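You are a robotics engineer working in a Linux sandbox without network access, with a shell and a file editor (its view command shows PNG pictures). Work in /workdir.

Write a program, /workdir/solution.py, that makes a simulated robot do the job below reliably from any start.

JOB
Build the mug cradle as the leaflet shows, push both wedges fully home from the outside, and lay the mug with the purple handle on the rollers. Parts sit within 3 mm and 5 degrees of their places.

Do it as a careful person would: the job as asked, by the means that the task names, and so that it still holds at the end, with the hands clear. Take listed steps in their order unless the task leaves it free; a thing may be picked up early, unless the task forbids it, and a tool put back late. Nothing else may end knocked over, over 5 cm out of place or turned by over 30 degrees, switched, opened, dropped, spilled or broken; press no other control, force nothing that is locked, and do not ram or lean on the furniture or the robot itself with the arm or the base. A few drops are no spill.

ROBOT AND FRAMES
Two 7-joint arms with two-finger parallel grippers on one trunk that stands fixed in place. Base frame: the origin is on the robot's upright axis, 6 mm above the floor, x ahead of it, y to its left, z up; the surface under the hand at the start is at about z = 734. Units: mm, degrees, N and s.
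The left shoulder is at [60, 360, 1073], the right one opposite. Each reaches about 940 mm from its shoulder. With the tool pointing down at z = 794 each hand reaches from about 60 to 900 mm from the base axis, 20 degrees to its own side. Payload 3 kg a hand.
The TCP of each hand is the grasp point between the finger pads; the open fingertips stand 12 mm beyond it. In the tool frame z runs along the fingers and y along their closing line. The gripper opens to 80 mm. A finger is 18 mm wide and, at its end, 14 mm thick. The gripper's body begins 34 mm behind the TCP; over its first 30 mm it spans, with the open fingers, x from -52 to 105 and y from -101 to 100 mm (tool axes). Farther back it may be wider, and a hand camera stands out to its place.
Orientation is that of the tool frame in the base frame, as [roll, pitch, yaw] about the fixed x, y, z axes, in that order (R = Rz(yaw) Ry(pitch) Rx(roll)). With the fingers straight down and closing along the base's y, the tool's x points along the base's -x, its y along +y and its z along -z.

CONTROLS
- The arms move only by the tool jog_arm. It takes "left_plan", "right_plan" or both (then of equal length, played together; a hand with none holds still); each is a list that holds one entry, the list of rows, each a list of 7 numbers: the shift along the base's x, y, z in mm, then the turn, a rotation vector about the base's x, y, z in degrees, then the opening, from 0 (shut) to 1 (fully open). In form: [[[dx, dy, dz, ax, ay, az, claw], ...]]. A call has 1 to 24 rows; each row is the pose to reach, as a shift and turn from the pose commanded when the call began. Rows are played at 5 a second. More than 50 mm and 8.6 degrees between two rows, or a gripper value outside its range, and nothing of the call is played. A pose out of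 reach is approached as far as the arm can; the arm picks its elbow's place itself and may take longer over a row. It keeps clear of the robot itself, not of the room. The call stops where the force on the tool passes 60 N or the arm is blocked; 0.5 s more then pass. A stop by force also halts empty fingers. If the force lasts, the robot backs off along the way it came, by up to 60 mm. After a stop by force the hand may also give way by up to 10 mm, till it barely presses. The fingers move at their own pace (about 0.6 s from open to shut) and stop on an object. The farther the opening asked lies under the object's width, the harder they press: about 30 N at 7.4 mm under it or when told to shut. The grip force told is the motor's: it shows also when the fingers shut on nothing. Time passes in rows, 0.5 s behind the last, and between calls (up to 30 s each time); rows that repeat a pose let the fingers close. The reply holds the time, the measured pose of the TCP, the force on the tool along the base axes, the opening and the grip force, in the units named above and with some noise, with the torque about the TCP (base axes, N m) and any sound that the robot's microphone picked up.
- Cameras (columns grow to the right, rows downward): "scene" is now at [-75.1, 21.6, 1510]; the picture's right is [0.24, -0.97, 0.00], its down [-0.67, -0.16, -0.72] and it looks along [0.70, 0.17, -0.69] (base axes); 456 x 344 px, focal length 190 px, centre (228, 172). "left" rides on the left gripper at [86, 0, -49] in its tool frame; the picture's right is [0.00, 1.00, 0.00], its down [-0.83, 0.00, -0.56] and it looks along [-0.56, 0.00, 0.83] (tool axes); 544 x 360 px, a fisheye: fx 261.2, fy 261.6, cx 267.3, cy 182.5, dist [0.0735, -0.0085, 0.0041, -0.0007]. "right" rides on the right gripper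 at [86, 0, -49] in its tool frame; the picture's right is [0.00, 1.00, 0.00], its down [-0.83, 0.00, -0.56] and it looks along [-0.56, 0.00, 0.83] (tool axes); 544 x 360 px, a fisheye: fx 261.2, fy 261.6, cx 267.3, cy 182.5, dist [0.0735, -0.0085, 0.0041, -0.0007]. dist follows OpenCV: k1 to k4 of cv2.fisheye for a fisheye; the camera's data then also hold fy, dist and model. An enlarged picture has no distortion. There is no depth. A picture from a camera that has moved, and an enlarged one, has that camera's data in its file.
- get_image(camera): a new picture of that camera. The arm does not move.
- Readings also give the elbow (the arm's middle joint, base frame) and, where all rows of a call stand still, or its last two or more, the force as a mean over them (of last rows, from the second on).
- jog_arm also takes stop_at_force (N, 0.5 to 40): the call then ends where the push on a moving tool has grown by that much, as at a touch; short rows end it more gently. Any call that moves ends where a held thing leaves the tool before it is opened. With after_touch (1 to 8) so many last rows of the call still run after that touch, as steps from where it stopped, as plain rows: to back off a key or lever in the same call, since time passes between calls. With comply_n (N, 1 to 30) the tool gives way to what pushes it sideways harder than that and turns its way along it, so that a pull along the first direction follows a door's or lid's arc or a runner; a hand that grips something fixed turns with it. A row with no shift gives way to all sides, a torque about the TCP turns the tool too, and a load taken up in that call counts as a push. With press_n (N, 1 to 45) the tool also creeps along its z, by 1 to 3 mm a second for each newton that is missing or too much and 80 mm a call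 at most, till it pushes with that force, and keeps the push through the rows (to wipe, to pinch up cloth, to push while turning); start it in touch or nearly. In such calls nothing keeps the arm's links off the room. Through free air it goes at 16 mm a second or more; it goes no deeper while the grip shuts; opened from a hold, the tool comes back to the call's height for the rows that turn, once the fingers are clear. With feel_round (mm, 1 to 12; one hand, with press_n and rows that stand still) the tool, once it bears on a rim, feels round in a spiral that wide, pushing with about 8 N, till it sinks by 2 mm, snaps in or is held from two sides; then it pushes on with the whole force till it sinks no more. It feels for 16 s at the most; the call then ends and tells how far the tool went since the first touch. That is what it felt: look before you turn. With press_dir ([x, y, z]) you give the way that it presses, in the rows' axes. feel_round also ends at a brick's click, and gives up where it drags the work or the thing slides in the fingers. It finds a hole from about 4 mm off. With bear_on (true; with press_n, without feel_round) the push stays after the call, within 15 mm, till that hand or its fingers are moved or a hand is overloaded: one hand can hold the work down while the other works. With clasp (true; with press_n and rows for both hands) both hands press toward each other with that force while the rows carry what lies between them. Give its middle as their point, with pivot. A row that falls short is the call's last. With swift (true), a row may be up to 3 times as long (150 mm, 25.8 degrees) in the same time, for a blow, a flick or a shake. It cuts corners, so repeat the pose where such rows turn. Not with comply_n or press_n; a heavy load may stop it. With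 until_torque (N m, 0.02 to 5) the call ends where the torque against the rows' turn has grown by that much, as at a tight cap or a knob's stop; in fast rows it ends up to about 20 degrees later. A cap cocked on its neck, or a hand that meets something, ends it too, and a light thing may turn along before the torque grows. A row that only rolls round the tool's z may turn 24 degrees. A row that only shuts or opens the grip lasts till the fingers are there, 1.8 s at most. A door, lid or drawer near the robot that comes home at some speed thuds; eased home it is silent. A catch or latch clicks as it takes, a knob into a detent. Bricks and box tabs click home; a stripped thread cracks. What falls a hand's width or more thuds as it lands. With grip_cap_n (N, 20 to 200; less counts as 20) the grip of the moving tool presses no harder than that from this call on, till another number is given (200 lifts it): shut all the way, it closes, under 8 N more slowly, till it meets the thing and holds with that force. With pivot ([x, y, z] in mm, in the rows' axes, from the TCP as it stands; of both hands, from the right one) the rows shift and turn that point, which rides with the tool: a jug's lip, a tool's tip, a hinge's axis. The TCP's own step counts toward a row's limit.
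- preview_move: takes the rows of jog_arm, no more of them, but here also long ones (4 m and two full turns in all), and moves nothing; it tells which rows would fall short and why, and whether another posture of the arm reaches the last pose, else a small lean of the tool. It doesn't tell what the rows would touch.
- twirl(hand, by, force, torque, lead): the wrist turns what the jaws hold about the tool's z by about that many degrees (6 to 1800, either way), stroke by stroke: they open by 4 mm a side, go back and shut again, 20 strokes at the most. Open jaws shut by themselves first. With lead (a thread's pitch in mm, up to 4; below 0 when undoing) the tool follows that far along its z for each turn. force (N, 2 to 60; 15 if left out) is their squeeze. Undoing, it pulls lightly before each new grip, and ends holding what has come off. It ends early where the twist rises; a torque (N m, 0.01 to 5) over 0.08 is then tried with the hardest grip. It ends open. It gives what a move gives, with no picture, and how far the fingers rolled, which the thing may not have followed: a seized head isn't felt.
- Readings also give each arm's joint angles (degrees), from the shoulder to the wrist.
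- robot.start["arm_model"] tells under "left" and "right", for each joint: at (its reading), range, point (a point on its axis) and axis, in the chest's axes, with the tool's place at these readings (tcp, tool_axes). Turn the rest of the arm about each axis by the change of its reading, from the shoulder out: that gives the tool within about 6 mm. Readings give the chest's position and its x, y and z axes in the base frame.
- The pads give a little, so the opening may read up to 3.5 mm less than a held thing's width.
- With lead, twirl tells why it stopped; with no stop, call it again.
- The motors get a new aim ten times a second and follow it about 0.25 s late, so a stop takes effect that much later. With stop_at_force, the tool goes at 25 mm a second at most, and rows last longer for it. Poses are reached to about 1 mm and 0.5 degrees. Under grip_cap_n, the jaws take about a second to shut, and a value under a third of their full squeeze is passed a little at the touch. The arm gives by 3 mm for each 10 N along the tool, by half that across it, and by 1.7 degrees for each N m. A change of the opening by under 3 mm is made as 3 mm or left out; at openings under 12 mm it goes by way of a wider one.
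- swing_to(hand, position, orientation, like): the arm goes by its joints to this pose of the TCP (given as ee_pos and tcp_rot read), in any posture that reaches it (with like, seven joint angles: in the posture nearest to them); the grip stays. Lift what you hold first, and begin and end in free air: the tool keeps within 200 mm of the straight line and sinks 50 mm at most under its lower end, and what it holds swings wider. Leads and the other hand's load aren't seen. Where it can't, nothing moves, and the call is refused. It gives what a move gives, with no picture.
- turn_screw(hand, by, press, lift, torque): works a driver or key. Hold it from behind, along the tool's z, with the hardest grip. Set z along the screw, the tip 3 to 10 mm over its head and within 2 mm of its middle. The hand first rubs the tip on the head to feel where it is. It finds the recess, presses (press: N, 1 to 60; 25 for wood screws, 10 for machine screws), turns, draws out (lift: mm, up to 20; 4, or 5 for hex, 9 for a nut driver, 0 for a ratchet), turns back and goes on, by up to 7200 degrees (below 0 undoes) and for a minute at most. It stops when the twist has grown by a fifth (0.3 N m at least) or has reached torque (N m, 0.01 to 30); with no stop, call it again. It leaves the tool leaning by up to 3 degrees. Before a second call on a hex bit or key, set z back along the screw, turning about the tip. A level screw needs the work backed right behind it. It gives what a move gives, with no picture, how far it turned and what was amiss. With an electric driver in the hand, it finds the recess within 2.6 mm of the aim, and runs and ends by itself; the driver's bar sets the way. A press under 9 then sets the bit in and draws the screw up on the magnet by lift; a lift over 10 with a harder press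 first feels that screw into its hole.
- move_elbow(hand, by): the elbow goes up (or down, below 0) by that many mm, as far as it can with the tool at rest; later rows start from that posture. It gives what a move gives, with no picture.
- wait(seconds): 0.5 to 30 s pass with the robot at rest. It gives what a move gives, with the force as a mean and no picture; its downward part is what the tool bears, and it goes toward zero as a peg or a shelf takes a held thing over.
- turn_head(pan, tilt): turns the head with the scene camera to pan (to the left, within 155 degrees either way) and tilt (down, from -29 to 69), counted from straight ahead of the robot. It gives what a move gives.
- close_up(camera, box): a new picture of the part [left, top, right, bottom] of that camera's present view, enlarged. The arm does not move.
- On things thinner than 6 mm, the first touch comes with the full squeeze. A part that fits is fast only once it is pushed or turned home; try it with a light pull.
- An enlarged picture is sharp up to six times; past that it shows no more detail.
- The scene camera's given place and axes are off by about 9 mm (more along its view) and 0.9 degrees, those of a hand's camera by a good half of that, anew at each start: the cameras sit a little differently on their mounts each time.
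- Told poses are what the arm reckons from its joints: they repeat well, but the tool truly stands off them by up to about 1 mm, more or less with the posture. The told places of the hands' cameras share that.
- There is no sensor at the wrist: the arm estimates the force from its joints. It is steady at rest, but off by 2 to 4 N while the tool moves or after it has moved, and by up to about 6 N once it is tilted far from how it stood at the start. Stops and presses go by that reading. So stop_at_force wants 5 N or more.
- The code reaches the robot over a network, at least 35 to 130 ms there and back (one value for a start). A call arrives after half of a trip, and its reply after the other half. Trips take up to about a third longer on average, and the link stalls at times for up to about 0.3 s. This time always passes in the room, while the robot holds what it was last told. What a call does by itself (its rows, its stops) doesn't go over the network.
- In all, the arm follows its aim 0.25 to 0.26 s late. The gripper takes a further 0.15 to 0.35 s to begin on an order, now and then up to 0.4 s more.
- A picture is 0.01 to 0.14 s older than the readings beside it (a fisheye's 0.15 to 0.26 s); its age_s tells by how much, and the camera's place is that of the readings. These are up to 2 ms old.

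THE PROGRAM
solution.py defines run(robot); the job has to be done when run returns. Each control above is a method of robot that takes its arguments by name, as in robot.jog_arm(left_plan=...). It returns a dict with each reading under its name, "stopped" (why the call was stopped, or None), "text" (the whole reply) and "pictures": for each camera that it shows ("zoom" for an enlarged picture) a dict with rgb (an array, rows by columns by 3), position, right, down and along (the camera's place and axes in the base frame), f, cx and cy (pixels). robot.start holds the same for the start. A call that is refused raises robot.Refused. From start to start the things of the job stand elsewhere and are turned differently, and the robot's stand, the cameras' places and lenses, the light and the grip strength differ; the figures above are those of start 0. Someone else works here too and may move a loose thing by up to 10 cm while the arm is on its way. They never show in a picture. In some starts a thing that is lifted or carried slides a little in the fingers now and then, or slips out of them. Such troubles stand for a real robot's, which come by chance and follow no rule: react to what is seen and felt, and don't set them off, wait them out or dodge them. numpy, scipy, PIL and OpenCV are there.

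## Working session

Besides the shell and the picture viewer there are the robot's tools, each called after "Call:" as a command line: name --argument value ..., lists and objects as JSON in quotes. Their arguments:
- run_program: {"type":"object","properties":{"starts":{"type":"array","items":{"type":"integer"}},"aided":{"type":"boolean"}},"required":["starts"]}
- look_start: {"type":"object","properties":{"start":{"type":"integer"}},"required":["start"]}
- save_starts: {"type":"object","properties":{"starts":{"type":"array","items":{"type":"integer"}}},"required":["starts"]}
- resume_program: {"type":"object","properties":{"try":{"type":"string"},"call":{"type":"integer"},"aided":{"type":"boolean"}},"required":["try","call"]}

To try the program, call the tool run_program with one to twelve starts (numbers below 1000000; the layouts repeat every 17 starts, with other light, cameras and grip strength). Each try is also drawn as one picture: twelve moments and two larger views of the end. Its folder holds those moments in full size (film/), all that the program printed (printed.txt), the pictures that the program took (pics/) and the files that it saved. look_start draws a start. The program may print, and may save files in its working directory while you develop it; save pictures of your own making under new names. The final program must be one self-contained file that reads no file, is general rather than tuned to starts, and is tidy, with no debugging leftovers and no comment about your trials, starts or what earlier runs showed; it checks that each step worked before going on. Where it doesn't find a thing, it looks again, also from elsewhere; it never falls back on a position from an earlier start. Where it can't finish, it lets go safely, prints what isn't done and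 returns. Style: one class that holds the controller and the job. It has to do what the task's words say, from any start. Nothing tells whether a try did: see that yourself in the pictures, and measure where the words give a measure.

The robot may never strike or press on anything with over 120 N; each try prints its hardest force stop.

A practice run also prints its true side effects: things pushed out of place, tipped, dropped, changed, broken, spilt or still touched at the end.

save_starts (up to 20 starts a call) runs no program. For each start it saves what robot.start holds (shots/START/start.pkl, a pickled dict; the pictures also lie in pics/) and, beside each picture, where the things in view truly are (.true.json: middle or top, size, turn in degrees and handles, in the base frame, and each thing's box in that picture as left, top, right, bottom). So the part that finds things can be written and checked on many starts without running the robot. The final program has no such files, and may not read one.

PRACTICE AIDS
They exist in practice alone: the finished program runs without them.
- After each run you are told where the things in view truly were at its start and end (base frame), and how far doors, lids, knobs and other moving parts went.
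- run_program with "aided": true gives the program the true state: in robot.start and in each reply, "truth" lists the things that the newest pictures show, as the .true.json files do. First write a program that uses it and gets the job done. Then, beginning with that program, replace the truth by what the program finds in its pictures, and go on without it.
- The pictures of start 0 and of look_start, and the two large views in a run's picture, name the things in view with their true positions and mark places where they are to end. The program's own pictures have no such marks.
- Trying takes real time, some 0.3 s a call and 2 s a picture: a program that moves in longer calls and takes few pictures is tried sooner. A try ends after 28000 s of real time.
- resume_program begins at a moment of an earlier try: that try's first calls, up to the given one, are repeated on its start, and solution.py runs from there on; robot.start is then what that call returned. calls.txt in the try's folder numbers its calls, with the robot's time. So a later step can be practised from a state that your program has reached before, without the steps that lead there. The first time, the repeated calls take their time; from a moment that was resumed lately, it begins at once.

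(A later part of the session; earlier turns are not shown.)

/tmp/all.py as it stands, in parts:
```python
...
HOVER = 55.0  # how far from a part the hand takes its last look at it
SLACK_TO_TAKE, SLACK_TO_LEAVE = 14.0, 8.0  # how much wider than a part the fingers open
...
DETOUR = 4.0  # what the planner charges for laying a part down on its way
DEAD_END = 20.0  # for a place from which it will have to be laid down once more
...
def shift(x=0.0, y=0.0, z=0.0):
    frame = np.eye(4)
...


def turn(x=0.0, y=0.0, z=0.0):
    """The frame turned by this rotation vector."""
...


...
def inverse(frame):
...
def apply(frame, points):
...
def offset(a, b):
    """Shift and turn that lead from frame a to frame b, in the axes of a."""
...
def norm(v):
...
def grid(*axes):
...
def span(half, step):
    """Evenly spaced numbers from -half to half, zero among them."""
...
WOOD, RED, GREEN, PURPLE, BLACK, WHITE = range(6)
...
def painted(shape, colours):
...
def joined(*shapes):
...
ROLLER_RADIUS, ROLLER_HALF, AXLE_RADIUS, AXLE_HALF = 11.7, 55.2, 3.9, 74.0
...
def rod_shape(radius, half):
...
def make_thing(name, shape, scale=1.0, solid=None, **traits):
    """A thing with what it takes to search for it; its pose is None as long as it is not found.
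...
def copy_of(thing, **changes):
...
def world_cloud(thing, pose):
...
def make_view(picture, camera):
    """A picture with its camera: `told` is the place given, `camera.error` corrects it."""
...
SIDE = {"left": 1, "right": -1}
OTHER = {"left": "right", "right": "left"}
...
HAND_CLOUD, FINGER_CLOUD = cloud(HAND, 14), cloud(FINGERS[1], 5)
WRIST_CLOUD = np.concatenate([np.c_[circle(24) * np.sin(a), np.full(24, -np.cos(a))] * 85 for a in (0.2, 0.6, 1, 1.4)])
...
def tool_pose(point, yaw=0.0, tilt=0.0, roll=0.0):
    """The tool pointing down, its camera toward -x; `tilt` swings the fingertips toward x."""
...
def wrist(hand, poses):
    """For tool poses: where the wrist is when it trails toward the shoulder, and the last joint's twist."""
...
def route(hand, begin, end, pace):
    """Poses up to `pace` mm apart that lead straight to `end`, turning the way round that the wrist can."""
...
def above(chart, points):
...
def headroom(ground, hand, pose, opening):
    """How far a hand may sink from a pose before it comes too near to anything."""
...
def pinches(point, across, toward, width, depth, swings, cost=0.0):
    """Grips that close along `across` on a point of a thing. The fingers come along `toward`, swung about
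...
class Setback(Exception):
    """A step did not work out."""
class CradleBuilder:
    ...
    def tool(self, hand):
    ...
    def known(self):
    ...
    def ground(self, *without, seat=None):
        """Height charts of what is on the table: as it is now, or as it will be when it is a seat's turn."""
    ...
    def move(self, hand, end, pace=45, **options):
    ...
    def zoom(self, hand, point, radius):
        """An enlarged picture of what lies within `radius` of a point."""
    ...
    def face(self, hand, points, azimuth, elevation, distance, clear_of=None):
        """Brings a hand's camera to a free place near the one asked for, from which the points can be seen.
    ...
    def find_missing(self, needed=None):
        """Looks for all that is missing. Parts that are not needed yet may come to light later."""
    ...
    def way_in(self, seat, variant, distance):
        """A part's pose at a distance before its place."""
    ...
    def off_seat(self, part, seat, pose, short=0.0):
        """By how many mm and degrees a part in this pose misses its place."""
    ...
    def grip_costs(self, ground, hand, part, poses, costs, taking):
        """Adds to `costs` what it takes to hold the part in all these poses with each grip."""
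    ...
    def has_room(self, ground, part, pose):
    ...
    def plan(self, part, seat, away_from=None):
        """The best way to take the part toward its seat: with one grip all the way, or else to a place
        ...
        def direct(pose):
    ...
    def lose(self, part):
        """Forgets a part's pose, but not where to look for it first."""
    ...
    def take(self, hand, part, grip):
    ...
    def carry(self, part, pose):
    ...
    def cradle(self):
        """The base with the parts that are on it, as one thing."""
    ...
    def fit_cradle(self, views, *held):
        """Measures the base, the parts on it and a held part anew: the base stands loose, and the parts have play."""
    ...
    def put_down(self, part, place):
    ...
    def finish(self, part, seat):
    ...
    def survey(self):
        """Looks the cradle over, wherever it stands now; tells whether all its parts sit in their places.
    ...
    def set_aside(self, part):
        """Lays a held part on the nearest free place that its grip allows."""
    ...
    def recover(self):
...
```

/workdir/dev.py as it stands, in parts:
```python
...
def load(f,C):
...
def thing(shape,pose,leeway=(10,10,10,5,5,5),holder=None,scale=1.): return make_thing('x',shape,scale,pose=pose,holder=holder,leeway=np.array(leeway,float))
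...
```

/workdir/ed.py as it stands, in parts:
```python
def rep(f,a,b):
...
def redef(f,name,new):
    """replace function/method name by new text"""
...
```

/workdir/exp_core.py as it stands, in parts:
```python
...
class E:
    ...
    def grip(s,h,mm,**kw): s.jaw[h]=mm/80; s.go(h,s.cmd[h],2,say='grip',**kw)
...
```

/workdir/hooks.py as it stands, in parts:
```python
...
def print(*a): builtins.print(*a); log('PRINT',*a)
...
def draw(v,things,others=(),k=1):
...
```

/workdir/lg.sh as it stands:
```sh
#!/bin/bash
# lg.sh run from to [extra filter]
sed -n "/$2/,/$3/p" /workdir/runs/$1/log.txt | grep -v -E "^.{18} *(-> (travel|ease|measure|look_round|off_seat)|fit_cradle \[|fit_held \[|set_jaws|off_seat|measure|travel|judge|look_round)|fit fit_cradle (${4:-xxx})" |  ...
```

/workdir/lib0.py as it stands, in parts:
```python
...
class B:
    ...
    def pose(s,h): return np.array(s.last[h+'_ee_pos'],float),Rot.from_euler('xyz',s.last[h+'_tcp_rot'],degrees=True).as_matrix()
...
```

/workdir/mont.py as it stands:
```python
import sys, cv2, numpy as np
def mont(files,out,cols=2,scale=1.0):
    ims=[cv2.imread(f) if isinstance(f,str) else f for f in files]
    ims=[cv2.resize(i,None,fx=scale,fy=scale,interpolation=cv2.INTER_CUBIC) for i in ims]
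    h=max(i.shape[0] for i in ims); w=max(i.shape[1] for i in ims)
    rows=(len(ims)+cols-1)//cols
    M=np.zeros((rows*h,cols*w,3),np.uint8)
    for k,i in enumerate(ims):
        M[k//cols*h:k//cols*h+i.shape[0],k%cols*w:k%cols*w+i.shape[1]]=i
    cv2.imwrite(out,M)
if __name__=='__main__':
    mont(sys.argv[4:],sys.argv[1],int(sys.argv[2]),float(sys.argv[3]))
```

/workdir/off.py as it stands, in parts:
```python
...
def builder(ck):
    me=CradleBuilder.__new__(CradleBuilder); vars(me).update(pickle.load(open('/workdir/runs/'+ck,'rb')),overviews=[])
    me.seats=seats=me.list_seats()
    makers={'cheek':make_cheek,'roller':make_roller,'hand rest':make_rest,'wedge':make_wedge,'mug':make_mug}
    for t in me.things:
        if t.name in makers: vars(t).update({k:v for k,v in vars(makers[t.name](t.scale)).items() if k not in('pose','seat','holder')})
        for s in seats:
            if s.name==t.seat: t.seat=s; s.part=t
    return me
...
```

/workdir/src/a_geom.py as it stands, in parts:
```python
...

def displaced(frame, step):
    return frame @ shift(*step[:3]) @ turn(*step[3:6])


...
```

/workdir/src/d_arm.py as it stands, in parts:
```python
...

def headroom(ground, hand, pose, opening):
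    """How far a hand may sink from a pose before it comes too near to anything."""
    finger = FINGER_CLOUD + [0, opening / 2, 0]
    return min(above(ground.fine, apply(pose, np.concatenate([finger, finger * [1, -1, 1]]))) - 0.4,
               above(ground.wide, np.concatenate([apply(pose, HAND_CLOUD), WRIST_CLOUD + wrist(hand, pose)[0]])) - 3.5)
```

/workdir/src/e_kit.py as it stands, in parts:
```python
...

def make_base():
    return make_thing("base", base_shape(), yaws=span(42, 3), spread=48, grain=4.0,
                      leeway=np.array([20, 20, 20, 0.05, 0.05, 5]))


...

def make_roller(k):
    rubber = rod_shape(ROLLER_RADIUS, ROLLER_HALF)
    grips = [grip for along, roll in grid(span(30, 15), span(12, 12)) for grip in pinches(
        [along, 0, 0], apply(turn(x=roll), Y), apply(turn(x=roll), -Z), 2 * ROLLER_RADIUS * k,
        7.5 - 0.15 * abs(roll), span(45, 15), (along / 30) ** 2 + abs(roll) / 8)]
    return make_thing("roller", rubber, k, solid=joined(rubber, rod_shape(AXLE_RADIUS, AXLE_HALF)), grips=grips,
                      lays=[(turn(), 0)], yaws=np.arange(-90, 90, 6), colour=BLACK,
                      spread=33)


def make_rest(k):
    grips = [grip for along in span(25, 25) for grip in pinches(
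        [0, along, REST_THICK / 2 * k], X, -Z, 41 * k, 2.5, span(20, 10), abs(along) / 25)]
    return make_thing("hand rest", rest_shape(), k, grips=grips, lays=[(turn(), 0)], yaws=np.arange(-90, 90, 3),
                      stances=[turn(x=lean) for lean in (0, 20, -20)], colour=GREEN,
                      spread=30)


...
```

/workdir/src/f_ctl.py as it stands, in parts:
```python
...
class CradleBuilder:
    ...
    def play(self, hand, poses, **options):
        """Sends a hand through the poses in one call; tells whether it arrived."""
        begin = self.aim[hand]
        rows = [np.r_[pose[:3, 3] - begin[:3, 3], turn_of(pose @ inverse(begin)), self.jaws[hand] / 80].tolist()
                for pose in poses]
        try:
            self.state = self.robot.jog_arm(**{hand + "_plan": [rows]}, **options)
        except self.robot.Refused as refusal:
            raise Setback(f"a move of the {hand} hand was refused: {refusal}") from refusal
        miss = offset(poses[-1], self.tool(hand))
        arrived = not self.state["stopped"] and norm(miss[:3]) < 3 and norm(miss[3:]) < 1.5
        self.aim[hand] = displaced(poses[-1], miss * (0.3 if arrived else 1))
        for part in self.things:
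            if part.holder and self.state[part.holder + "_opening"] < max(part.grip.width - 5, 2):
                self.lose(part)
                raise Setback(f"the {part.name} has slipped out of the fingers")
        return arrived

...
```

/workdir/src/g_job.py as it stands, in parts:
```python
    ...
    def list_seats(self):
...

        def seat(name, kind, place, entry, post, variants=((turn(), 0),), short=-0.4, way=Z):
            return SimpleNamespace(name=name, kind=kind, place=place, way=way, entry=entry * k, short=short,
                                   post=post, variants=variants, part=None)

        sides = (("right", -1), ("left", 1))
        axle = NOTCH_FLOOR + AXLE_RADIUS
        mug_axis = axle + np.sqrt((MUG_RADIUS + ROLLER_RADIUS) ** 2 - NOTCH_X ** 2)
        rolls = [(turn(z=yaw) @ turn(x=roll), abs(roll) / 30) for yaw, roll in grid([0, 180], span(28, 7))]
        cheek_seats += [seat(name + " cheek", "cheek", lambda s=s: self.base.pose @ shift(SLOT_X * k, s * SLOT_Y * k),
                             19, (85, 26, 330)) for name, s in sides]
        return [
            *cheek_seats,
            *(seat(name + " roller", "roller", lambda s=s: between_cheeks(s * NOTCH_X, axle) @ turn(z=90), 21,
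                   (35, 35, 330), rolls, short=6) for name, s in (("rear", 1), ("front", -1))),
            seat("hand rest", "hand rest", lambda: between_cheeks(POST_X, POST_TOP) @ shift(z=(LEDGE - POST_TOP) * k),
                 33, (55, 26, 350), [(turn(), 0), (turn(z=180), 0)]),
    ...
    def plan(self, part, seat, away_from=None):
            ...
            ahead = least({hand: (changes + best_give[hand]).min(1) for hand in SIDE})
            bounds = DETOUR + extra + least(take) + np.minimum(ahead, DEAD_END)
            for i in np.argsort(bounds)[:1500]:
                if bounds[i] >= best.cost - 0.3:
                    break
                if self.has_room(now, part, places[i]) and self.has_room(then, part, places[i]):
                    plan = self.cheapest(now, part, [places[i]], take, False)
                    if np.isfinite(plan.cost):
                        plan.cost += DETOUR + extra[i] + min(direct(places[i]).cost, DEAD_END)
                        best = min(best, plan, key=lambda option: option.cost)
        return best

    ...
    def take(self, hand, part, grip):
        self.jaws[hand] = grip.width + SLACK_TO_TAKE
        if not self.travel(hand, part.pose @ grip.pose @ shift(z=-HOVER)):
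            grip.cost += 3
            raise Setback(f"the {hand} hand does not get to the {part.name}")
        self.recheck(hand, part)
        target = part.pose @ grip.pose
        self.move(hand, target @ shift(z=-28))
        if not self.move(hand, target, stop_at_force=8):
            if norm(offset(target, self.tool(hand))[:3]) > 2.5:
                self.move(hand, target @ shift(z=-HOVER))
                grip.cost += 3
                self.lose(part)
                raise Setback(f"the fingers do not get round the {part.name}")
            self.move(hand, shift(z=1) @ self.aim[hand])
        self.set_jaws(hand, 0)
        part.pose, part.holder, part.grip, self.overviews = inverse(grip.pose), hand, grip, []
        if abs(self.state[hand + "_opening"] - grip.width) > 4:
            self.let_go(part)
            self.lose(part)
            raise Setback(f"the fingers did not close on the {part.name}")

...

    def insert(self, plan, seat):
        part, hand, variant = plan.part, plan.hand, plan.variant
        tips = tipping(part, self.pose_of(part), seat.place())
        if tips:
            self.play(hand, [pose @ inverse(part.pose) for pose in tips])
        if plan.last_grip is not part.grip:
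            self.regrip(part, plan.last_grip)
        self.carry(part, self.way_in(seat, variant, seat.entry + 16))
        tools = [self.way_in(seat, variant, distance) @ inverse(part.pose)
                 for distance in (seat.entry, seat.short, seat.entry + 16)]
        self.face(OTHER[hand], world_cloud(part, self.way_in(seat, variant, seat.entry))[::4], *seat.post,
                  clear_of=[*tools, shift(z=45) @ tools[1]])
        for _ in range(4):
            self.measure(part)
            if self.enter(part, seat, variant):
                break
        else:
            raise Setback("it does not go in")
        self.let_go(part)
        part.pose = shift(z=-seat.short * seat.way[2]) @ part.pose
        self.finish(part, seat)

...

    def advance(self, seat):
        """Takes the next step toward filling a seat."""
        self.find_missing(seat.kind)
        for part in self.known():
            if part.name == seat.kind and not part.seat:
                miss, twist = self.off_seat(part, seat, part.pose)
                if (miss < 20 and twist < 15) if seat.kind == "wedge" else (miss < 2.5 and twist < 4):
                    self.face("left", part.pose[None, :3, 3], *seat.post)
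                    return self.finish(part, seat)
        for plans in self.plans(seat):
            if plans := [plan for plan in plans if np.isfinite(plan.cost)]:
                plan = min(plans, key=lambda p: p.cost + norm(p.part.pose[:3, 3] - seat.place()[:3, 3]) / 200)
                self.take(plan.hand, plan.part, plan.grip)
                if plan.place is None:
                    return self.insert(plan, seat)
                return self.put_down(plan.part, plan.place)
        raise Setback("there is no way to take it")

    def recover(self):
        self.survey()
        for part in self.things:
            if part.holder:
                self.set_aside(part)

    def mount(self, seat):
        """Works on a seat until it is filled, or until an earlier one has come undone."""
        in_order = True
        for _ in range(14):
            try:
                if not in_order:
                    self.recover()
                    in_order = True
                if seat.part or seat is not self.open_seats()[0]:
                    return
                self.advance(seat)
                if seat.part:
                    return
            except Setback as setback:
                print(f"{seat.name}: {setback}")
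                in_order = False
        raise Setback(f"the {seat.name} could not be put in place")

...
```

```bash
cd /workdir && W=140 ./lg.sh 026_start10 "mount mug" "PRINT" "cheek|roller|wedge|hand" | grep -v "holds\|take_costs\| face \|open 79\|open 80" | tail -28;  echo; W=160 ./lg.sh 026_start12 "mount rear" "PRINT" "cheek|base" | grep -v "holds\|take_costs\| face \|open 79\|open 80\|ease" | sed -n '/insert/,$p' | head -24
```

```text
352 let_go mug
353 play right 3 [-0.16, -0.11, -0.14] [-0.05, -0.06, 0.11] F [0.9, 1.8, 1.2] open 13.0 j [-4 34 27]
354 play right 5 [-0.32, -0.18, 0.2] [-0.03, -0.04, 0.07] F [2.4, 0.9, -1.2] open 13.0 j [-6 29 29]
354 lose mug
354 -> advance None cpu 3.6
354 advance mug
354 find_missing mug
354 find mug
354 examine mug [662.3 -95.3 828.5] 0
360 search 0.81 mug <[ 673. -114.3 758.9] x122 z[0.0, 0.01, 1.0]> sup 0.96/447 |err [-0. -0.1 0.6] yaw -58.0 tilt 0 cpu 3
360 -> examine True cpu 2.8
360 plan mug mug
360 -> plan plan(right,192,cost 5.0,place None) cpu 0.1
360 take right mug ns
361 play right 18 [0.12, -0.24, -0.38] [0.08, 0.11, 0.0] F [0.6, -0.1, -0.2] open 27.8 j [39 34 6]
362 play right 2 [0.12, 0.16, 0.13] [0.12, 0.08, -0.12] F [1.7, -0.6, -0.1] open 27.8 j [39 39 5]
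362 recheck right mug
363 fit recheck mug <[ 673.2 -113.1 758.9] x122 z[0.0, -0.0, 1.0]> sup 0.93/259 |err [0.1 0.6 0.7] yaw -58.0 tilt 0 d [ 0.9 -0.7 0.2 -0.4 -0
364 play right 2 [0.75, -0.67, -0.38] [-0.19, -0.06, 0.08] F [1.5, -0.8, -2.6] open 27.8 j [38 41 4]
365 play right 2 [-0.19, 0.11, 0.25] [-0.19, -0.06, -0.02] F [1.1, 0.9, -0.8] open 27.8 j [37 43 2]
366 play right 3 [-0.13, 0.38, 0.27] [-0.0, -0.16, 0.13] F [1.7, 1.0, -0.4] open 12.8 j [37 43 2]
366 insert plan(right,192,cost 5.0,place None) mug
367 play right 19 [-0.48, 0.82, 0.96] [-0.06, -0.17, 0.11] F [0.9, -0.9, -1.5] open 12.8 j [-31 50 54]
367 carry mug <[828.8 74.7 872.1] x0 z[0.01, -1.0, 0.0]>
368 play right 7 [0.17, -0.02, -0.03] [-0.02, 0.01, 0.03] F [0.9, 0.6, -3.9] open 12.8 j [-38 38 65]
369 play right 10 [-0.19, -0.08, -0.43] [-0.04, -0.1, -0.16] F [-0.6, -1.6, -5.3] open 12.8 j [ 2 58 39]
370 play right 5 [0.31, -0.08, -0.21] [-0.01, -0.26, -0.07] F [3.0, -1.5, -0.8] open 12.8 j [ 2 63 39]
373 PRINT mug: the cradle is no longer as it was

135 insert plan(left,102,cost 0.7,place None) rear roller
135 carry roller <[833.3 99.9 830.3] x-83 z[-0.12, -0.01, 0.99]>
136 play left 7 [-0.27, -0.03, -1.1] [-0.01, 0.03, 0.09] F [-0.2, 0.1, -0.2] open 21.9 j [24 50 16]
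137 play left 12 [0.23, 0.55, 0.5] [0.19, -0.04, 0.04] F [-0.9, -0.8, 0.3] open 21.9 j [ 7 54 15]
138 play left 5 [0.43, -1.05, 0.1] [0.19, -0.04, 0.04] F [-0.6, -0.2, 0.1] open 21.9 j [ 8 62 14]
141 fit_cradle roller <[832.7 98.3 830.1] x-83 z[-0.12, -0.01, 0.99]> sup 0.90/112 |err [-0.3 -0.7 0.1] yaw 97.0 tilt 1 d [-0.2 -0.3 -0.2 0. -0.1 -0.1] 
141 enter roller rear roller <[0. 0. 0.] x180 z[0.0, 0.12, 0.99]>
142 play left 3 [-0.0, -0.35, -0.23] [0.08, -0.12, -0.17] F [-0.4, -1.2, 0.3] open 21.9 j [ 8 63 14]
144 fit_cradle roller <[833.2 100.1 814.5] x-83 z[-0.12, -0.01, 0.99]> sup 0.89/112 |err [0.2 0.1 0.5] yaw 97.0 tilt 1 d [-0.6 -0.1 -0.4 0. -0.1 -0. ] 
145 play left 2 [0.01, 0.06, -0.09] [0.01, -0.22, -0.13] F [0.0, -0.7, 0.3] open 21.9 j [ 8 64 14]
146 play left 3 [-0.1, 0.17, 0.11] [-0.0, -0.13, -0.15] F [-0.5, -1.3, 0.7] open 21.9 j [ 8 65 14]
148 fit_cradle roller <[832.7 102.6 800.1] x-83 z[-0.12, -0.01, 0.99]> sup 0.91/81 |err [-0.3 2.6 0.1] yaw 97.0 tilt 1 d [-0.3 -0.2 -0.8 0. -0.1 0. ] 
149 play left 4 [0.11, 0.14, 0.04] [-0.0, -0.06, -0.11] F [-0.6, -0.8, -1.3] open 21.9 j [ 8 63 14]
149 -> enter False cpu 1.1
151 fit_cradle roller <[833.2 100. 817.9] x-83 z[-0.12, -0.01, 0.99]> sup 0.89/109 |err [ 0.2 0. -0.1] yaw 97.0 tilt 1 d [-0.5 -0.2 -0.3 -0. -0.1 -0. ] 
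151 enter roller rear roller <[0. 0. 0.] x180 z[0.0, 0.12, 0.99]>
152 play left 2 [0.11, -0.44, 0.33] [-0.19, 0.16, 0.19] F [-1.7, -0.4, -0.7] open 21.9 j [ 8 64 14]
154 fit_cradle roller <[833.5 99.9 814.7] x-83 z[-0.12, -0.01, 0.99]> sup 0.90/112 |err [-0.5 -0.1 0.7] yaw 97.0 tilt 1 d [-0.6 -0. -0.6 0. -0.2 -0. ] 
155 play left 2 [0.35, -0.32, 0.02] [-0.14, 0.08, 0.15] F [-1.0, -0.2, 0.6] open 21.9 j [ 8 64 14]
156 play left 3 [0.03, -0.12, -0.18] [-0.14, 0.08, 0.15] F [0.2, 0.4, 0.9] open 21.9 j [ 8 65 14]
158 fit_cradle roller <[832.8 102.4 800. ] x-83 z[-0.12, -0.01, 0.99]> sup 0.88/79 |err [-0.2 2.4 -0. ] yaw 97.0 tilt 1 d [-0.3 -0.2 -0.9 0. -0.1 0. ] 
159 play left 4 [0.45, -0.53, -0.08] [-0.1, 0.06, 0.1] F [-1.2, -1.3, -0.8] open 21.9 j [ 8 63 14]
159 -> enter False cpu 1.1
161 fit_cradle roller <[833.3 99.7 818. ] x-83 z[-0.12, -0.01, 0.99]> sup 0.88/107 |err [0.3 0.7 0. ] yaw 97.0 tilt 1 d [-0.5 -0.2 -0.4 -0. -0.2 0. ] 
```

```bash
cd /workdir && grep -E "fit fit_cradle base" runs/026_start10/log.txt | sed -E 's/^ *([0-9]+) +[0-9.]+ +[0-9]+ +/\1 /; s/  +/ /g' | cut -c1-120 | tail -8;  W=140 ./lg.sh 026_start10 "mount mug" "let_go" "cheek|roller|wedge|hand" | grep -E "plan|play|carry|put_d"; python3 mont.py /tmp/m.jpg 1 0.7 runs/026_start10/ov/0360_search_mug.jpg runs/026_start12/ov/0148_fit*
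```

```text
311 fit fit_cradle base <[816.8 27.1 777.9] x1 z[-0.0, -0.0, 1.0]> sup 0.59/91 |err [-0.2 0.1 0.2] yaw -89.0 tilt 0 d [ 
321 fit fit_cradle base <[816.7 26.8 777.9] x1 z[-0.0, -0.0, 1.0]> sup 0.76/128 |err [-0.3 -0.2 0.2] yaw -89.0 tilt 0 d 
384 fit fit_cradle base <[832.5 29.5 777.9] x4 z[-0.0, 0.0, 1.0]> sup 0.82/275 |err [-0.5 -0.5 0.2] yaw -86.0 tilt 0 d [
410 fit fit_cradle base <[833.1 29. 777.9] x4 z[-0.0, 0.0, 1.0]> sup 0.91/129 |err [ 0.1 -1. 0.2] yaw -86.0 tilt 0 d [ 0
413 fit fit_cradle base <[833.1 28.6 777.9] x4 z[-0.0, 0.0, 1.0]> sup 0.94/149 |err [ 0.2 -1.4 0.2] yaw -86.0 tilt 0 d [
417 fit fit_cradle base <[833.2 28.1 777.9] x4 z[-0.0, 0.0, 1.0]> sup 0.94/231 |err [ 0.2 -1.9 0.2] yaw -86.0 tilt 0 d [
421 fit fit_cradle base <[833. 28.6 777.9] x4 z[-0.0, 0.0, 1.0]> sup 0.89/188 |err [ 0.1 -1.4 0.2] yaw -86.0 tilt 0 d [ 
429 fit fit_cradle base <[832.2 29.5 777.9] x4 z[-0.0, -0.0, 1.0]> sup 0.70/187 |err [-0.7 -0.5 0.2] yaw -86.0 tilt 0 d 
321 plan mug mug
321 -> plan plan(left,49,cost 9.8,place <[672.9 -32.9 758.4] x121 z[-0.0, 0.0, 1.0]>) cpu 0.3
322 play left 18 [-0.19, 0.33, -0.19] [0.25, -0.17, 0.23] F [-0.5, 0.0, -0.8] open 19.0 j [-22 54 29]
323 play left 2 [-0.19, 0.13, 0.21] [0.32, -0.23, 0.33] F [0.6, 0.1, -0.3] open 19.0 j [-22 55 28]
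325 play left 2 [0.48, -0.16, -0.54] [-0.2, 0.09, 0.05] F [-0.1, -0.4, 0.1] open 19.0 j [-22 57 28]
326 play left 2 [0.0, 0.17, 0.06] [-0.2, 0.09, 0.05] F [0.4, -0.4, 0.4] open 19.0 j [-21 59 27]
327 play left 3 [-0.1, 0.02, -0.06] [-0.13, -0.08, -0.06] F [0.4, -1.0, 0.5] open 5.0 j [-21 59 27]
327 put_down mug <[672.9 -32.9 758.4] x121 z[-0.0, 0.0, 1.0]>
327 carry mug <[672.9 -32.9 783.4] x121 z[-0.0, 0.0, 1.0]>
328 play right 13 [0.1, 0.3, -0.29] [0.27, -0.07, -0.1] F [2.1, 0.4, 0.2] open 79.8 j [-18 -26 -3]
329 play left 7 [-0.17, -0.38, 0.01] [0.32, 0.13, -0.04] F [-0.1, -0.6, -3.9] open 5.0 j [-21 50 29]
330 play left 22 [0.67, -0.02, 0.51] [0.03, -0.04, -0.28] F [0.5, -0.2, -4.1] open 5.0 j [24 43 16]
331 play left 6 [0.27, -0.12, -0.36] [-0.07, -0.04, -0.28] F [-0.4, 0.6, -2.9] open 5.2 j [23 51 16]
333 play left 2 [0.19, 0.02, 0.41] [0.05, -0.03, -0.2] F [0.7, -0.9, -2.2] open 5.2 j [23 52 16]
```

View /tmp/m.jpg

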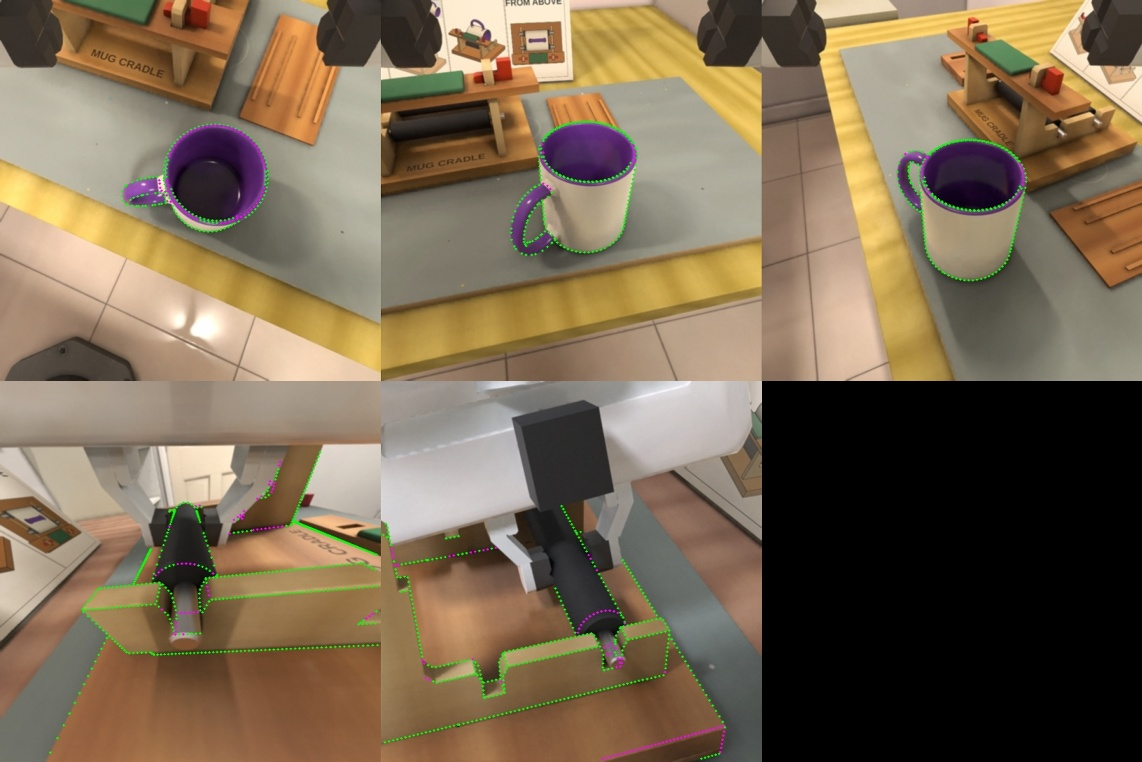

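```bash
cd /workdir && python3 - <<'E'
from dev import *
for f in sorted(glob.glob('runs/026_start10/ov/03*search*.pkl')):
    d=pickle.load(open(f,'rb')); print(f,[(t['name'],t['centre']) for t in d['truth'] if 'base' in t['name'] or 'hand rest' in t['name']])
E
W=140 ./lg.sh 026_start10 "mount mug" "PRINT" "cheek|roller|wedge|hand" | grep -E "^3(3[4-9]|4[0-9]|5[0-2])" | grep -E "> plan|play|carry|face"
```

```text
runs/026_start10/ov/0342_search_mug.pkl [('hand rest', [776.0, 26.0, 867.0]), ('cradle base', [833.0, 30.0, 768.0])]
runs/026_start10/ov/0360_search_mug.pkl [('hand rest', [776.0, 26.0, 867.0]), ('cradle base', [833.0, 30.0, 768.0])]
runs/026_start10/ov/0397_search_mug.pkl [('hand rest', [774.0, 26.0, 867.0]), ('cradle base', [833.0, 30.0, 768.0])]
334 play left 3 [0.13, 0.01, 0.28] [0.03, -0.02, 0.36] F [0.0, 0.3, -0.1] open 13.2 j [23 52 16]
335 play left 5 [-0.11, 0.41, -0.2] [0.02, -0.01, 0.25] F [-0.3, -1.2, -1.4] open 13.2 j [23 49 16]
335 face right arr(8, 3) 29.5 78 270
336 play left 16 [-0.7, 0.0, -0.09] [0.22, -0.01, 0.2] F [0.6, -0.9, -0.5] open 13.2 j [-16 -26 -4]
337 play right 13 [0.16, 0.1, -0.72] [-0.17, -0.1, -0.03] F [0.8, -0.5, -0.8] open 79.8 j [11 30 22]
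338 face right arr(8, 3) -5.5 45 270
339 play right 8 [-0.01, 0.67, 0.49] [-0.18, 0.12, -0.1] F [2.6, 0.9, 1.8] open 79.8 j [19 14 17]
340 face right arr(8, 3) 74.5 45 270
341 play right 14 [-0.22, 0.16, -0.41] [-0.07, 0.12, 0.07] F [-0.2, 0.4, -0.6] open 79.8 j [-9 19 32]
342 -> plan plan(right,20,cost 9.4,place <[ 673.8 -112.9 758.4] x121 z[-0.0, 0.0, 1.0]>) cpu 0.3
343 play right 10 [0.11, 0.3, -0.04] [0.0, 0.03, -0.01] F [-0.9, -0.1, 0.9] open 19.2 j [18 40 15]
345 play right 2 [-0.32, 0.19, 0.51] [-0.19, 0.05, -0.17] F [1.7, -1.5, 0.4] open 19.2 j [19 42 14]
346 play right 2 [0.21, -0.38, 0.21] [-0.19, 0.05, -0.17] F [0.8, 2.2, 1.7] open 19.2 j [19 45 13]
347 play right 3 [0.15, -0.36, 0.25] [0.18, 0.05, -0.02] F [2.2, 0.0, 0.7] open 5.0 j [19 45 13]
347 carry mug <[ 673.8 -112.9 783.4] x121 z[-0.0, 0.0, 1.0]>
348 play right 6 [-0.49, -0.65, -0.13] [0.29, -0.12, -0.11] F [0.0, -1.0, -4.0] open 5.0 j [18 35 15]
349 play right 14 [0.49, 0.41, -0.23] [-0.08, 0.23, -0.28] F [2.3, -0.9, -3.2] open 5.0 j [-7 22 31]
350 play right 5 [0.09, 0.21, -0.16] [-0.1, -0.13, 0.22] F [0.5, 0.0, -2.7] open 5.0 j [-5 31 28]
352 play right 2 [-0.24, -0.15, -0.19] [-0.07, -0.09, 0.15] F [0.6, 2.4, -1.4] open 5.0 j [-4 34 27]
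```

```bash
cd /workdir && ls runs/026_start10/pics | grep -E "^3[2-4].*png" | tr '\n' ' '; cat > t5.py <<'E'
from off import *
me=builder('026_start10/ck321.pkl')
mug=[t for t in me.things if t.name=='mug'][0]; seat=me.seats[-1]
p=me.plan(mug,seat); print(p.hand,p.index,p.place[:3,3]); g=me.ground(mug)
T=p.place@p.grip.pose; print(T); print(me.aim)
cr=np.concatenate([world_cloud(t,t.pose) for t in me.cradle().members])
def gap(T):
    P=np.concatenate([apply(T,HAND_CLOUD),WRIST_CLOUD+wrist('left',T)[0]]); d=norm(P[:,None]-cr); i,j=np.unravel_index(d.argmin(),d.shape); return round(d.min()),P[i].round(),cr[j].round()
for z in (0,25,45,80): print(z,gap(shift(z=z)@T))
d=norm(world_cloud(mug,p.place)[:,None,:2]-cr[:,:2]); print('mug',d.min())
E
python3 t5.py; sed -n '321,337p' runs/026_start10/calls.txt | tr '\n' ';'; ls runs/026_start10/film
```

```text
326_zoom.png 328_zoom.png 330_zoom.png 334_zoom.png 343_zoom.png 344_zoom.png 346_zoom.png 347_zoom.png left 49 [672.86 -32.89 758.37]
[[ -1.    -0.01   0.   673.23]
 [ -0.01   1.    -0.   -71.58]
 [ -0.    -0.    -1.   843.56]
 [  0.     0.     0.     1.  ]]
{'left': array([[ -1.  ,  -0.02,  -0.  , 758.2 ],
       [ -0.02,   1.  ,   0.  ,  96.09],
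       [  0.  ,   0.  ,  -1.  , 936.47],
       [  0.  ,   0.  ,   0.  ,   1.  ]]), 'right': array([[ -0.49,  -0.77,   0.41, 629.51],
       [ -0.59,   0.64,   0.49, -30.8 ],
       [ -0.64,  -0.  ,  -0.77, 990.13],
       [  0.  ,   0.  ,   0.  ,   1.  ]])}
0 (25, array([725., -87., 889.]), array([739., -85., 868.]))
25 (39, array([725., -55., 914.]), array([756., -55., 889.]))
45 (54, array([725., -55., 934.]), array([756., -55., 889.]))
80 (85, array([725., -55., 969.]), array([756., -55., 889.]))
mug 22.610847233061264
321 463.6 s close_up;322 468.8 s jog_arm;323 469.8 s jog_arm;324 469.9 s close_up;325 471.0 s jog_arm;326 472.9 s jog_arm;327 474.5 s jog_arm;328 477.8 s jog_arm;329 479.8 s jog_arm;330 485.5 s jog_arm;331 488.0 s jog_arm;332 488.1 s close_up;333 490.2 s jog_arm;334 491.8 s jog_arm;335 493.4 s jog_arm;336 497.4 s jog_arm;337 500.7 s jog_arm;00_0s.png
01_27s.png
02_62s.png
03_91s.png
04_122s.png
05_172s.png
06_219s.png
07_307s.png
08_385s.png
09_480s.png
10_662s.png
11_668s.png
```

```bash
cd /workdir && python3 - <<'E'
import json,glob
for f in sorted(glob.glob('runs/026_start10/pics/*zoom.json'))[-60:]:
    d=json.load(open(f)); p=d.get('position'); 
    if abs(p[0]-587)<15 or p[1]>300: print(f,p)
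print(d.keys())
E
```

```text
runs/026_start10/pics/330_zoom.json [594.6, -272.1, 954.8]
runs/026_start10/pics/334_zoom.json [576.6, -45.9, 879.9]
runs/026_start10/pics/365_zoom.json [879.2, 487.9, 946.8]
runs/026_start10/pics/374_zoom.json [588.0, -72.7, 915.1]
runs/026_start10/pics/387_zoom.json [590.3, -29.7, 948.4]
runs/026_start10/pics/404_zoom.json [593.1, -272.8, 1019.1]
runs/026_start10/pics/443_zoom.json [595.1, -342.8, 1019.4]
dict_keys(['position', 'right', 'down', 'along', 'f', 'cx', 'cy', 'age_s'])
```

```bash
cd /workdir && python3 - <<'E'
import cv2,numpy as np
ims=[cv2.imread(f'runs/026_start10/film/{n}.png') for n in ('00_0s','09_480s','11_668s')]
print(ims[0].shape)
h,w=ims[0].shape[:2]
cv2.imwrite('/tmp/m.jpg',np.hstack([cv2.resize(i[int(h*.25):int(h*.62),int(w*.4):int(w*.75)],None,fx=3,fy=3,interpolation=cv2.INTER_CUBIC) for i in ims]))
E
```

```text
(400, 640, 3)
```

View /tmp/m.jpg

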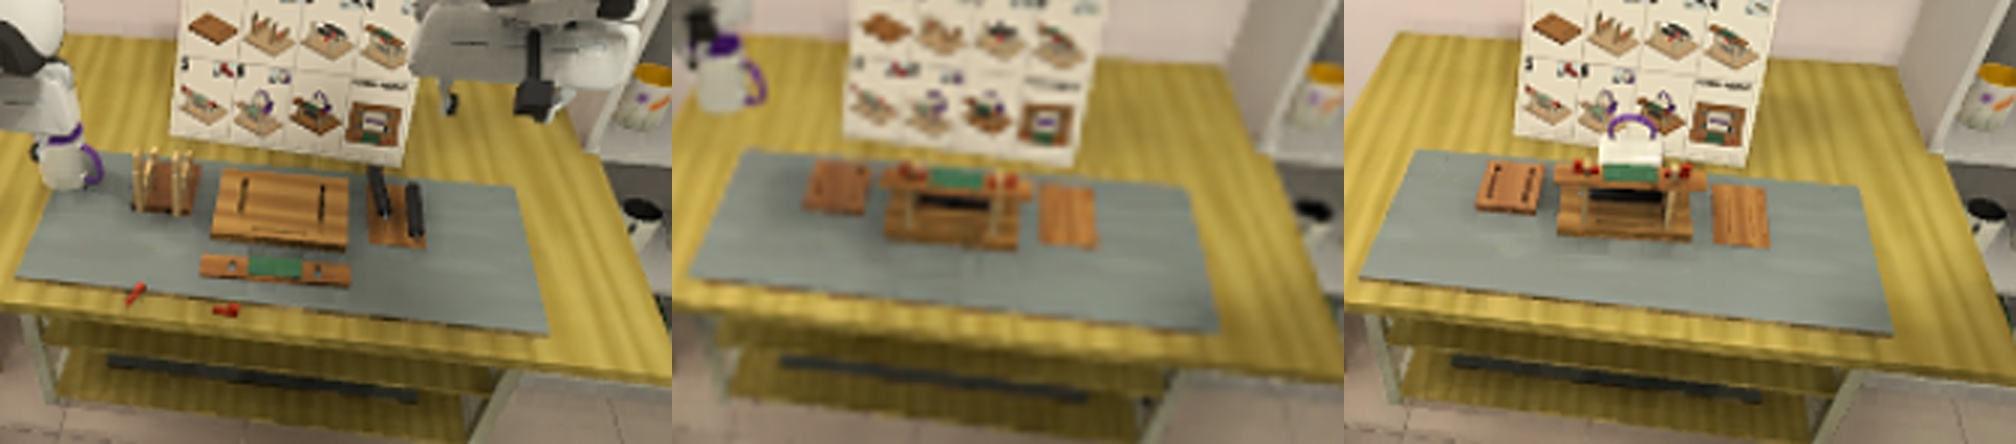

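```bash
cd /workdir && cat > t5.py <<'E'
from off import *
import json
me=builder('026_start10/ck321.pkl'); cr=me.cradle(); out=[]
for f in sorted(glob.glob('runs/026_start10/pics/3[678]*zoom.json')):
    d=json.load(open(f)); d['rgb']=cv2.imread(f[:-4]+'png')[:,:,::-1]; print(f,d['position'])
    if '374' in f:
        v=make_view(d,me.cameras['left']); out.append(draw(v,[cr],1))
mont(out,'/tmp/m.jpg',1)
mug=[t for t in me.things if t.name=='mug'][0]; seat=me.seats[-1]
p=me.plan(mug,seat); a,b=mug.pose@p.grip.pose,shift(z=25)@p.place@p.grip.pose
cp=np.concatenate([world_cloud(t,t.pose) for t in cr.members]); g=me.ground(mug)
print(cp[:,2].max(),[ (round(above(g.wide,world_cloud(mug,t@inverse(p.grip.pose)))),round(t[2,3])) for t in route('left',a,b,40)])
mug.pose=p.place; g=me.ground(); a=shift(z=45)@p.place@p.grip.pose
print([(round(headroom(g,'left',t,13)),round(t[2,3])) for t in [a,*route('left',a,tool_pose([420,500,me.level+280],-30),40)]])
E
python3 t5.py
```

```text
runs/026_start10/pics/361_zoom.json [672.2, 94.4, 983.7]
runs/026_start10/pics/362_zoom.json [566.1, -105.8, 972.0]
runs/026_start10/pics/365_zoom.json [879.2, 487.9, 946.8]
runs/026_start10/pics/374_zoom.json [588.0, -72.7, 915.1]
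runs/026_start10/pics/380_zoom.json [571.6, -70.8, 1072.4]
runs/026_start10/pics/382_zoom.json [481.2, 4.4, 1020.0]
runs/026_start10/pics/385_zoom.json [619.6, -198.6, 1019.3]
runs/026_start10/pics/387_zoom.json [590.3, -29.7, 948.4]
889.4475786392835 [(2, 845), (3, 847), (4, 848), (-11, 850), (-9, 851), (-8, 853), (-6, 854), (-5, 856), (-96, 857), (-112, 858), (-114, 860), (-113, 861), (-112, 863), (-104, 864), (-93, 866), (8, 867), (25, 869)]
[(65, 889), (49, 897), (40, 906), (60, 915), (101, 924), (174, 933), (183, 941), (191, 950), (200, 959), (209, 968), (218, 977), (227, 986), (236, 994), (244, 1003), (253, 1012), (262, 1021), (271, 1030), (280, 1038)]
```

View /tmp/m.jpg

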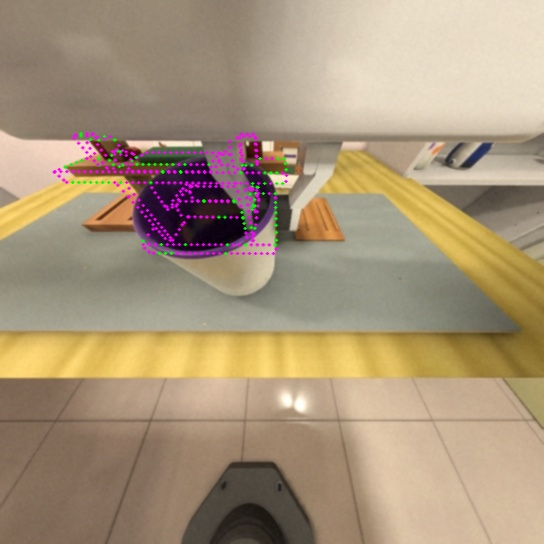

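```bash
cd /workdir && cat > /tmp/e.py <<'E'
import sys; sys.path.insert(0,'/workdir')
from ed import *
redef('e','make_roller','''
def make_roller(k):
    shape = joined(rod_shape(ROLLER_RADIUS, ROLLER_HALF), painted(rod_shape(AXLE_RADIUS, AXLE_HALF), WHITE))
    grips = [grip for along, roll in grid(span(30, 10), span(12, 12)) for grip in pinches(
        [along, 0, 0], apply(turn(x=roll), Y), apply(turn(x=roll), -Z), 2 * ROLLER_RADIUS * k,
        5.5 - 0.12 * abs(roll), [*span(45, 15), 8, -8], (along / 30) ** 2 + abs(roll) / 6)]
    return make_thing("roller", shape, k, grips=grips, lays=[(turn(), 0)], yaws=np.arange(-90, 90, 6),
                      colour=BLACK, spread=33)
''')
rep('e','for along in span(25, 25) for','for along in (*span(25, 25), 45, -45, 85, -85) for')
rep('g','grid([0, 180], span(28, 7))','grid([0, 180], span(36, 4.5))')
rep('f','''        miss = offset(poses[-1], self.tool(hand))
        arrived = not self.state["stopped"] and norm(miss[:3]) < 3 and norm(miss[3:]) < 1.5
        self.aim[hand] = displaced(poses[-1], miss * (0.3 if arrived else 1))
''','''        if not self.state["stopped"] and not is_near(poses[-1], self.tool(hand)):
            self.state = self.robot.wait(seconds=1.5)
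        arrived = not self.state["stopped"] and is_near(poses[-1], self.tool(hand))
        self.aim[hand] = displaced(poses[-1], offset(poses[-1], self.tool(hand)) * (0.3 if arrived else 1))
''')
rep('a','''def displaced(frame, step):''','''def is_near(a, b):
    return norm(offset(a, b)[:3]) < 3 and norm(offset(a, b)[3:]) < 1.5


def displaced(frame, step):''')
rep('g','''                self.move(hand, target @ shift(z=-HOVER))
                grip.cost += 3
                self.lose(part)
''','''                for other in part.grips:
                    other.cost += 3 * (lowest_point(part, other) < lowest_point(part, grip) + 1) + 3 * (other is grip)
                self.move(hand, target @ shift(z=-HOVER))
                self.lose(part)
''')
rep('d','''def headroom(ground, hand, pose, opening):
    """How far a hand may sink from a pose before it comes too near to anything."""
    finger = FINGER_CLOUD + [0, opening / 2, 0]
    return min(above(ground.fine, apply(pose, np.concatenate([finger, finger * [1, -1, 1]]))) - 0.4,
''','''def finger_cloud(pose, opening):
    finger = FINGER_CLOUD + [0, opening / 2, 0]
    return apply(pose, np.concatenate([finger, finger * [1, -1, 1]]))


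def headroom(ground, hand, pose, opening):
    """How far a hand may sink from a pose before it comes too near to anything."""
    return min(above(ground.fine, finger_cloud(pose, opening)) - 0.4,
''')
rep('e','''def make_base():''','''def lowest_point(part, grip):
    """How low the open fingers go to take a part with a grip."""
    return finger_cloud(part.pose @ grip.pose, grip.width + SLACK_TO_TAKE)[:, 2].min()


def make_base():''')
rep('g','''                        plan.cost += DETOUR + extra[i] + min(direct(places[i]).cost, DEAD_END)
''','''                        amiss = [direct(shift(3, 3 * way) @ places[i] @ turn(z=2 * way)).cost for way in (1, -1)]
                        plan.cost += DETOUR + extra[i] + min(max(amiss), DEAD_END)
''')
rep('g','''        self.carry(part, self.way_in(seat, variant, seat.entry + 16))
        tools = [self.way_in(seat, variant, distance) @ inverse(part.pose)
                 for distance in (seat.entry, seat.short, seat.entry + 16)]
        self.face(OTHER[hand], world_cloud(part, self.way_in(seat, variant, seat.entry))[::4], *seat.post,
                  clear_of=[*tools, shift(z=45) @ tools[1]])
''','''        self.approach(part, seat, variant)
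''')
rep('g','''    def insert(self, plan, seat):''','''    def approach(self, part, seat, variant):
        """Carries a part over the cradle, and lets it down once the other hand has seen where that stands."""
        watcher = OTHER[part.holder]
        entry, inside, outside = (self.way_in(seat, variant, d) for d in (seat.entry, seat.short, seat.entry + 16))
        top = max(world_cloud(thing, thing.pose)[:, 2].max() for thing in self.cradle().members)
        over = shift(z=max(0, top + 12 - world_cloud(part, outside)[:, 2].min())) @ outside
        self.carry(part, over)
        self.face(watcher, world_cloud(part, entry)[::4], *seat.post,
                  clear_of=[pose @ inverse(part.pose) for pose in (entry, inside, shift(z=45) @ inside, outside, over)])
        self.fit_cradle([self.zoom(watcher, self.base.pose[:3, 3] + 35 * Z, 165)])
        self.carry(part, self.way_in(seat, variant, seat.entry + 16))

    def insert(self, plan, seat):''')
redef('g','advance','''
    def advance(self, seat):
        """Takes the next step toward filling a seat."""
        for part in self.things:
            if part.holder and part.plan.seat is seat and part.plan.rounds < 2:
                return self.carry_out(part.plan)
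            if part.holder:
                self.set_aside(part)
        self.find_missing(seat.kind)
        for part in self.known():
            if part.name == seat.kind and not part.seat:
                miss, twist = self.off_seat(part, seat, part.pose)
                if (miss < 20 and twist < 15) if seat.kind == "wedge" else (miss < 2.5 and twist < 4):
                    self.face("left", part.pose[None, :3, 3], *seat.post)
                    return self.finish(part, seat)
        for plans in self.plans(seat):
            if plans := [plan for plan in plans if np.isfinite(plan.cost)]:
                plan = min(plans, key=lambda p: p.cost + norm(p.part.pose[:3, 3] - seat.place()[:3, 3]) / 200)
                plan.part.plan = copy_of(plan, seat=seat, rounds=0)
                self.take(plan.hand, plan.part, plan.grip)
                return self.carry_out(plan.part.plan)
        raise Setback("there is no way to take it")

    def carry_out(self, plan):
        plan.rounds += 1
        if plan.place is None:
            self.insert(plan, plan.seat)
        elif self.has_room(self.ground(), plan.part, plan.place):
            self.put_down(plan.part, plan.place)
''')
redef('g','recover','')
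rep('g','self.recover()','self.survey()')
E
python3 /tmp/e.py; python3 lint.py; cat > t7.py <<'E'
from off import *
me=builder('026_start16/ck68.pkl')
me.things=[me.base,me.board,me.things[2]]+me.things[4:]
for t in me.things[3:]: t.pose=None
P={t.name:t for t in me.things}; b0=me.base.pose.copy(); rel=[inverse(b0)@t.pose for t in me.things[:3]]
for x,y,yaw in [(824,3,-1),(835,0,0),(835,0,7),(835,-20,-7),(845,0,0),(840,140,7),(840,70,-7),(840,-70,7),(740,140,-7),(740,-70,7)]:
    B=shift(x,y,b0[2,3])@turn(z=yaw)
    for t,r in zip(me.things,rel): t.pose=B@r
    out=[]; t0=time.time()
    for seat in me.seats:
        part=P[seat.kind]; then=me.ground(seat=seat); own=np.array([g.cost for g in part.grips])
        c=[min(me.grip_costs(then,h,part,[me.way_in(seat,v,d) for d in (seat.entry,seat.short+2)],own+cc,False).min() for v,cc in seat.variants) for h in SIDE]
        out.append('%.1f/%.1f'%tuple(c))
    print(x,y,yaw,out,round(time.time()-t0,1))
E
python3 t7.py
```

```text
UNDEF side top
UNDEF a top
unused: ['run', '__init__']
unused local grip_costs {'self'}
824 3 -1 ['0.5/0.2', '0.2/0.9', '2.3/2.4', '1.0/1.1', '0.2/0.3', '1.6/0.0', '0.1/inf', '2.4/2.5'] 0.7
835 0 0 ['1.2/0.3', '0.3/1.2', 'inf/inf', '3.8/3.8', '0.4/0.4', 'inf/0.1', '0.1/inf', '2.9/3.0'] 0.6
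835 0 7 ['1.3/0.4', '0.3/0.5', 'inf/inf', '1.4/2.8', '0.4/0.7', 'inf/0.1', '0.0/inf', '2.7/3.7'] 0.6
835 -20 -7 ['1.0/0.3', '0.4/1.3', 'inf/2.4', '4.6/1.0', '1.1/0.3', 'inf/0.0', '0.3/inf', '4.0/2.4'] 0.6
845 0 0 ['1.2/0.5', '0.5/1.2', 'inf/inf', 'inf/inf', '0.8/0.8', 'inf/0.1', '0.1/inf', '3.8/3.9'] 0.5
840 140 7 ['0.5/1.2', '0.2/inf', '1.1/inf', '0.3/inf', '0.0/inf', '0.3/inf', '0.1/inf', '1.2/inf'] 0.7
840 70 -7 ['0.4/0.6', '0.1/3.2', '1.8/inf', '0.8/inf', '0.1/2.2', '0.9/0.2', '0.1/inf', '2.4/5.9'] 0.6
840 -70 7 ['3.2/0.1', '0.6/0.4', 'inf/1.8', 'inf/0.8', '2.2/0.1', 'inf/0.1', '0.2/0.9', 'inf/2.4'] 0.6
740 140 -7 ['0.2/0.4', '0.1/1.9', '0.1/2.4', '0.1/0.7', '0.1/0.2', '0.1/0.0', '0.1/inf', '0.6/1.9'] 2.1
740 -70 7 ['0.7/0.2', '0.4/0.2', '0.8/0.1', '0.1/0.1', '0.0/0.1', '0.9/0.1', '0.0/0.0', '0.9/0.6'] 1.9
```

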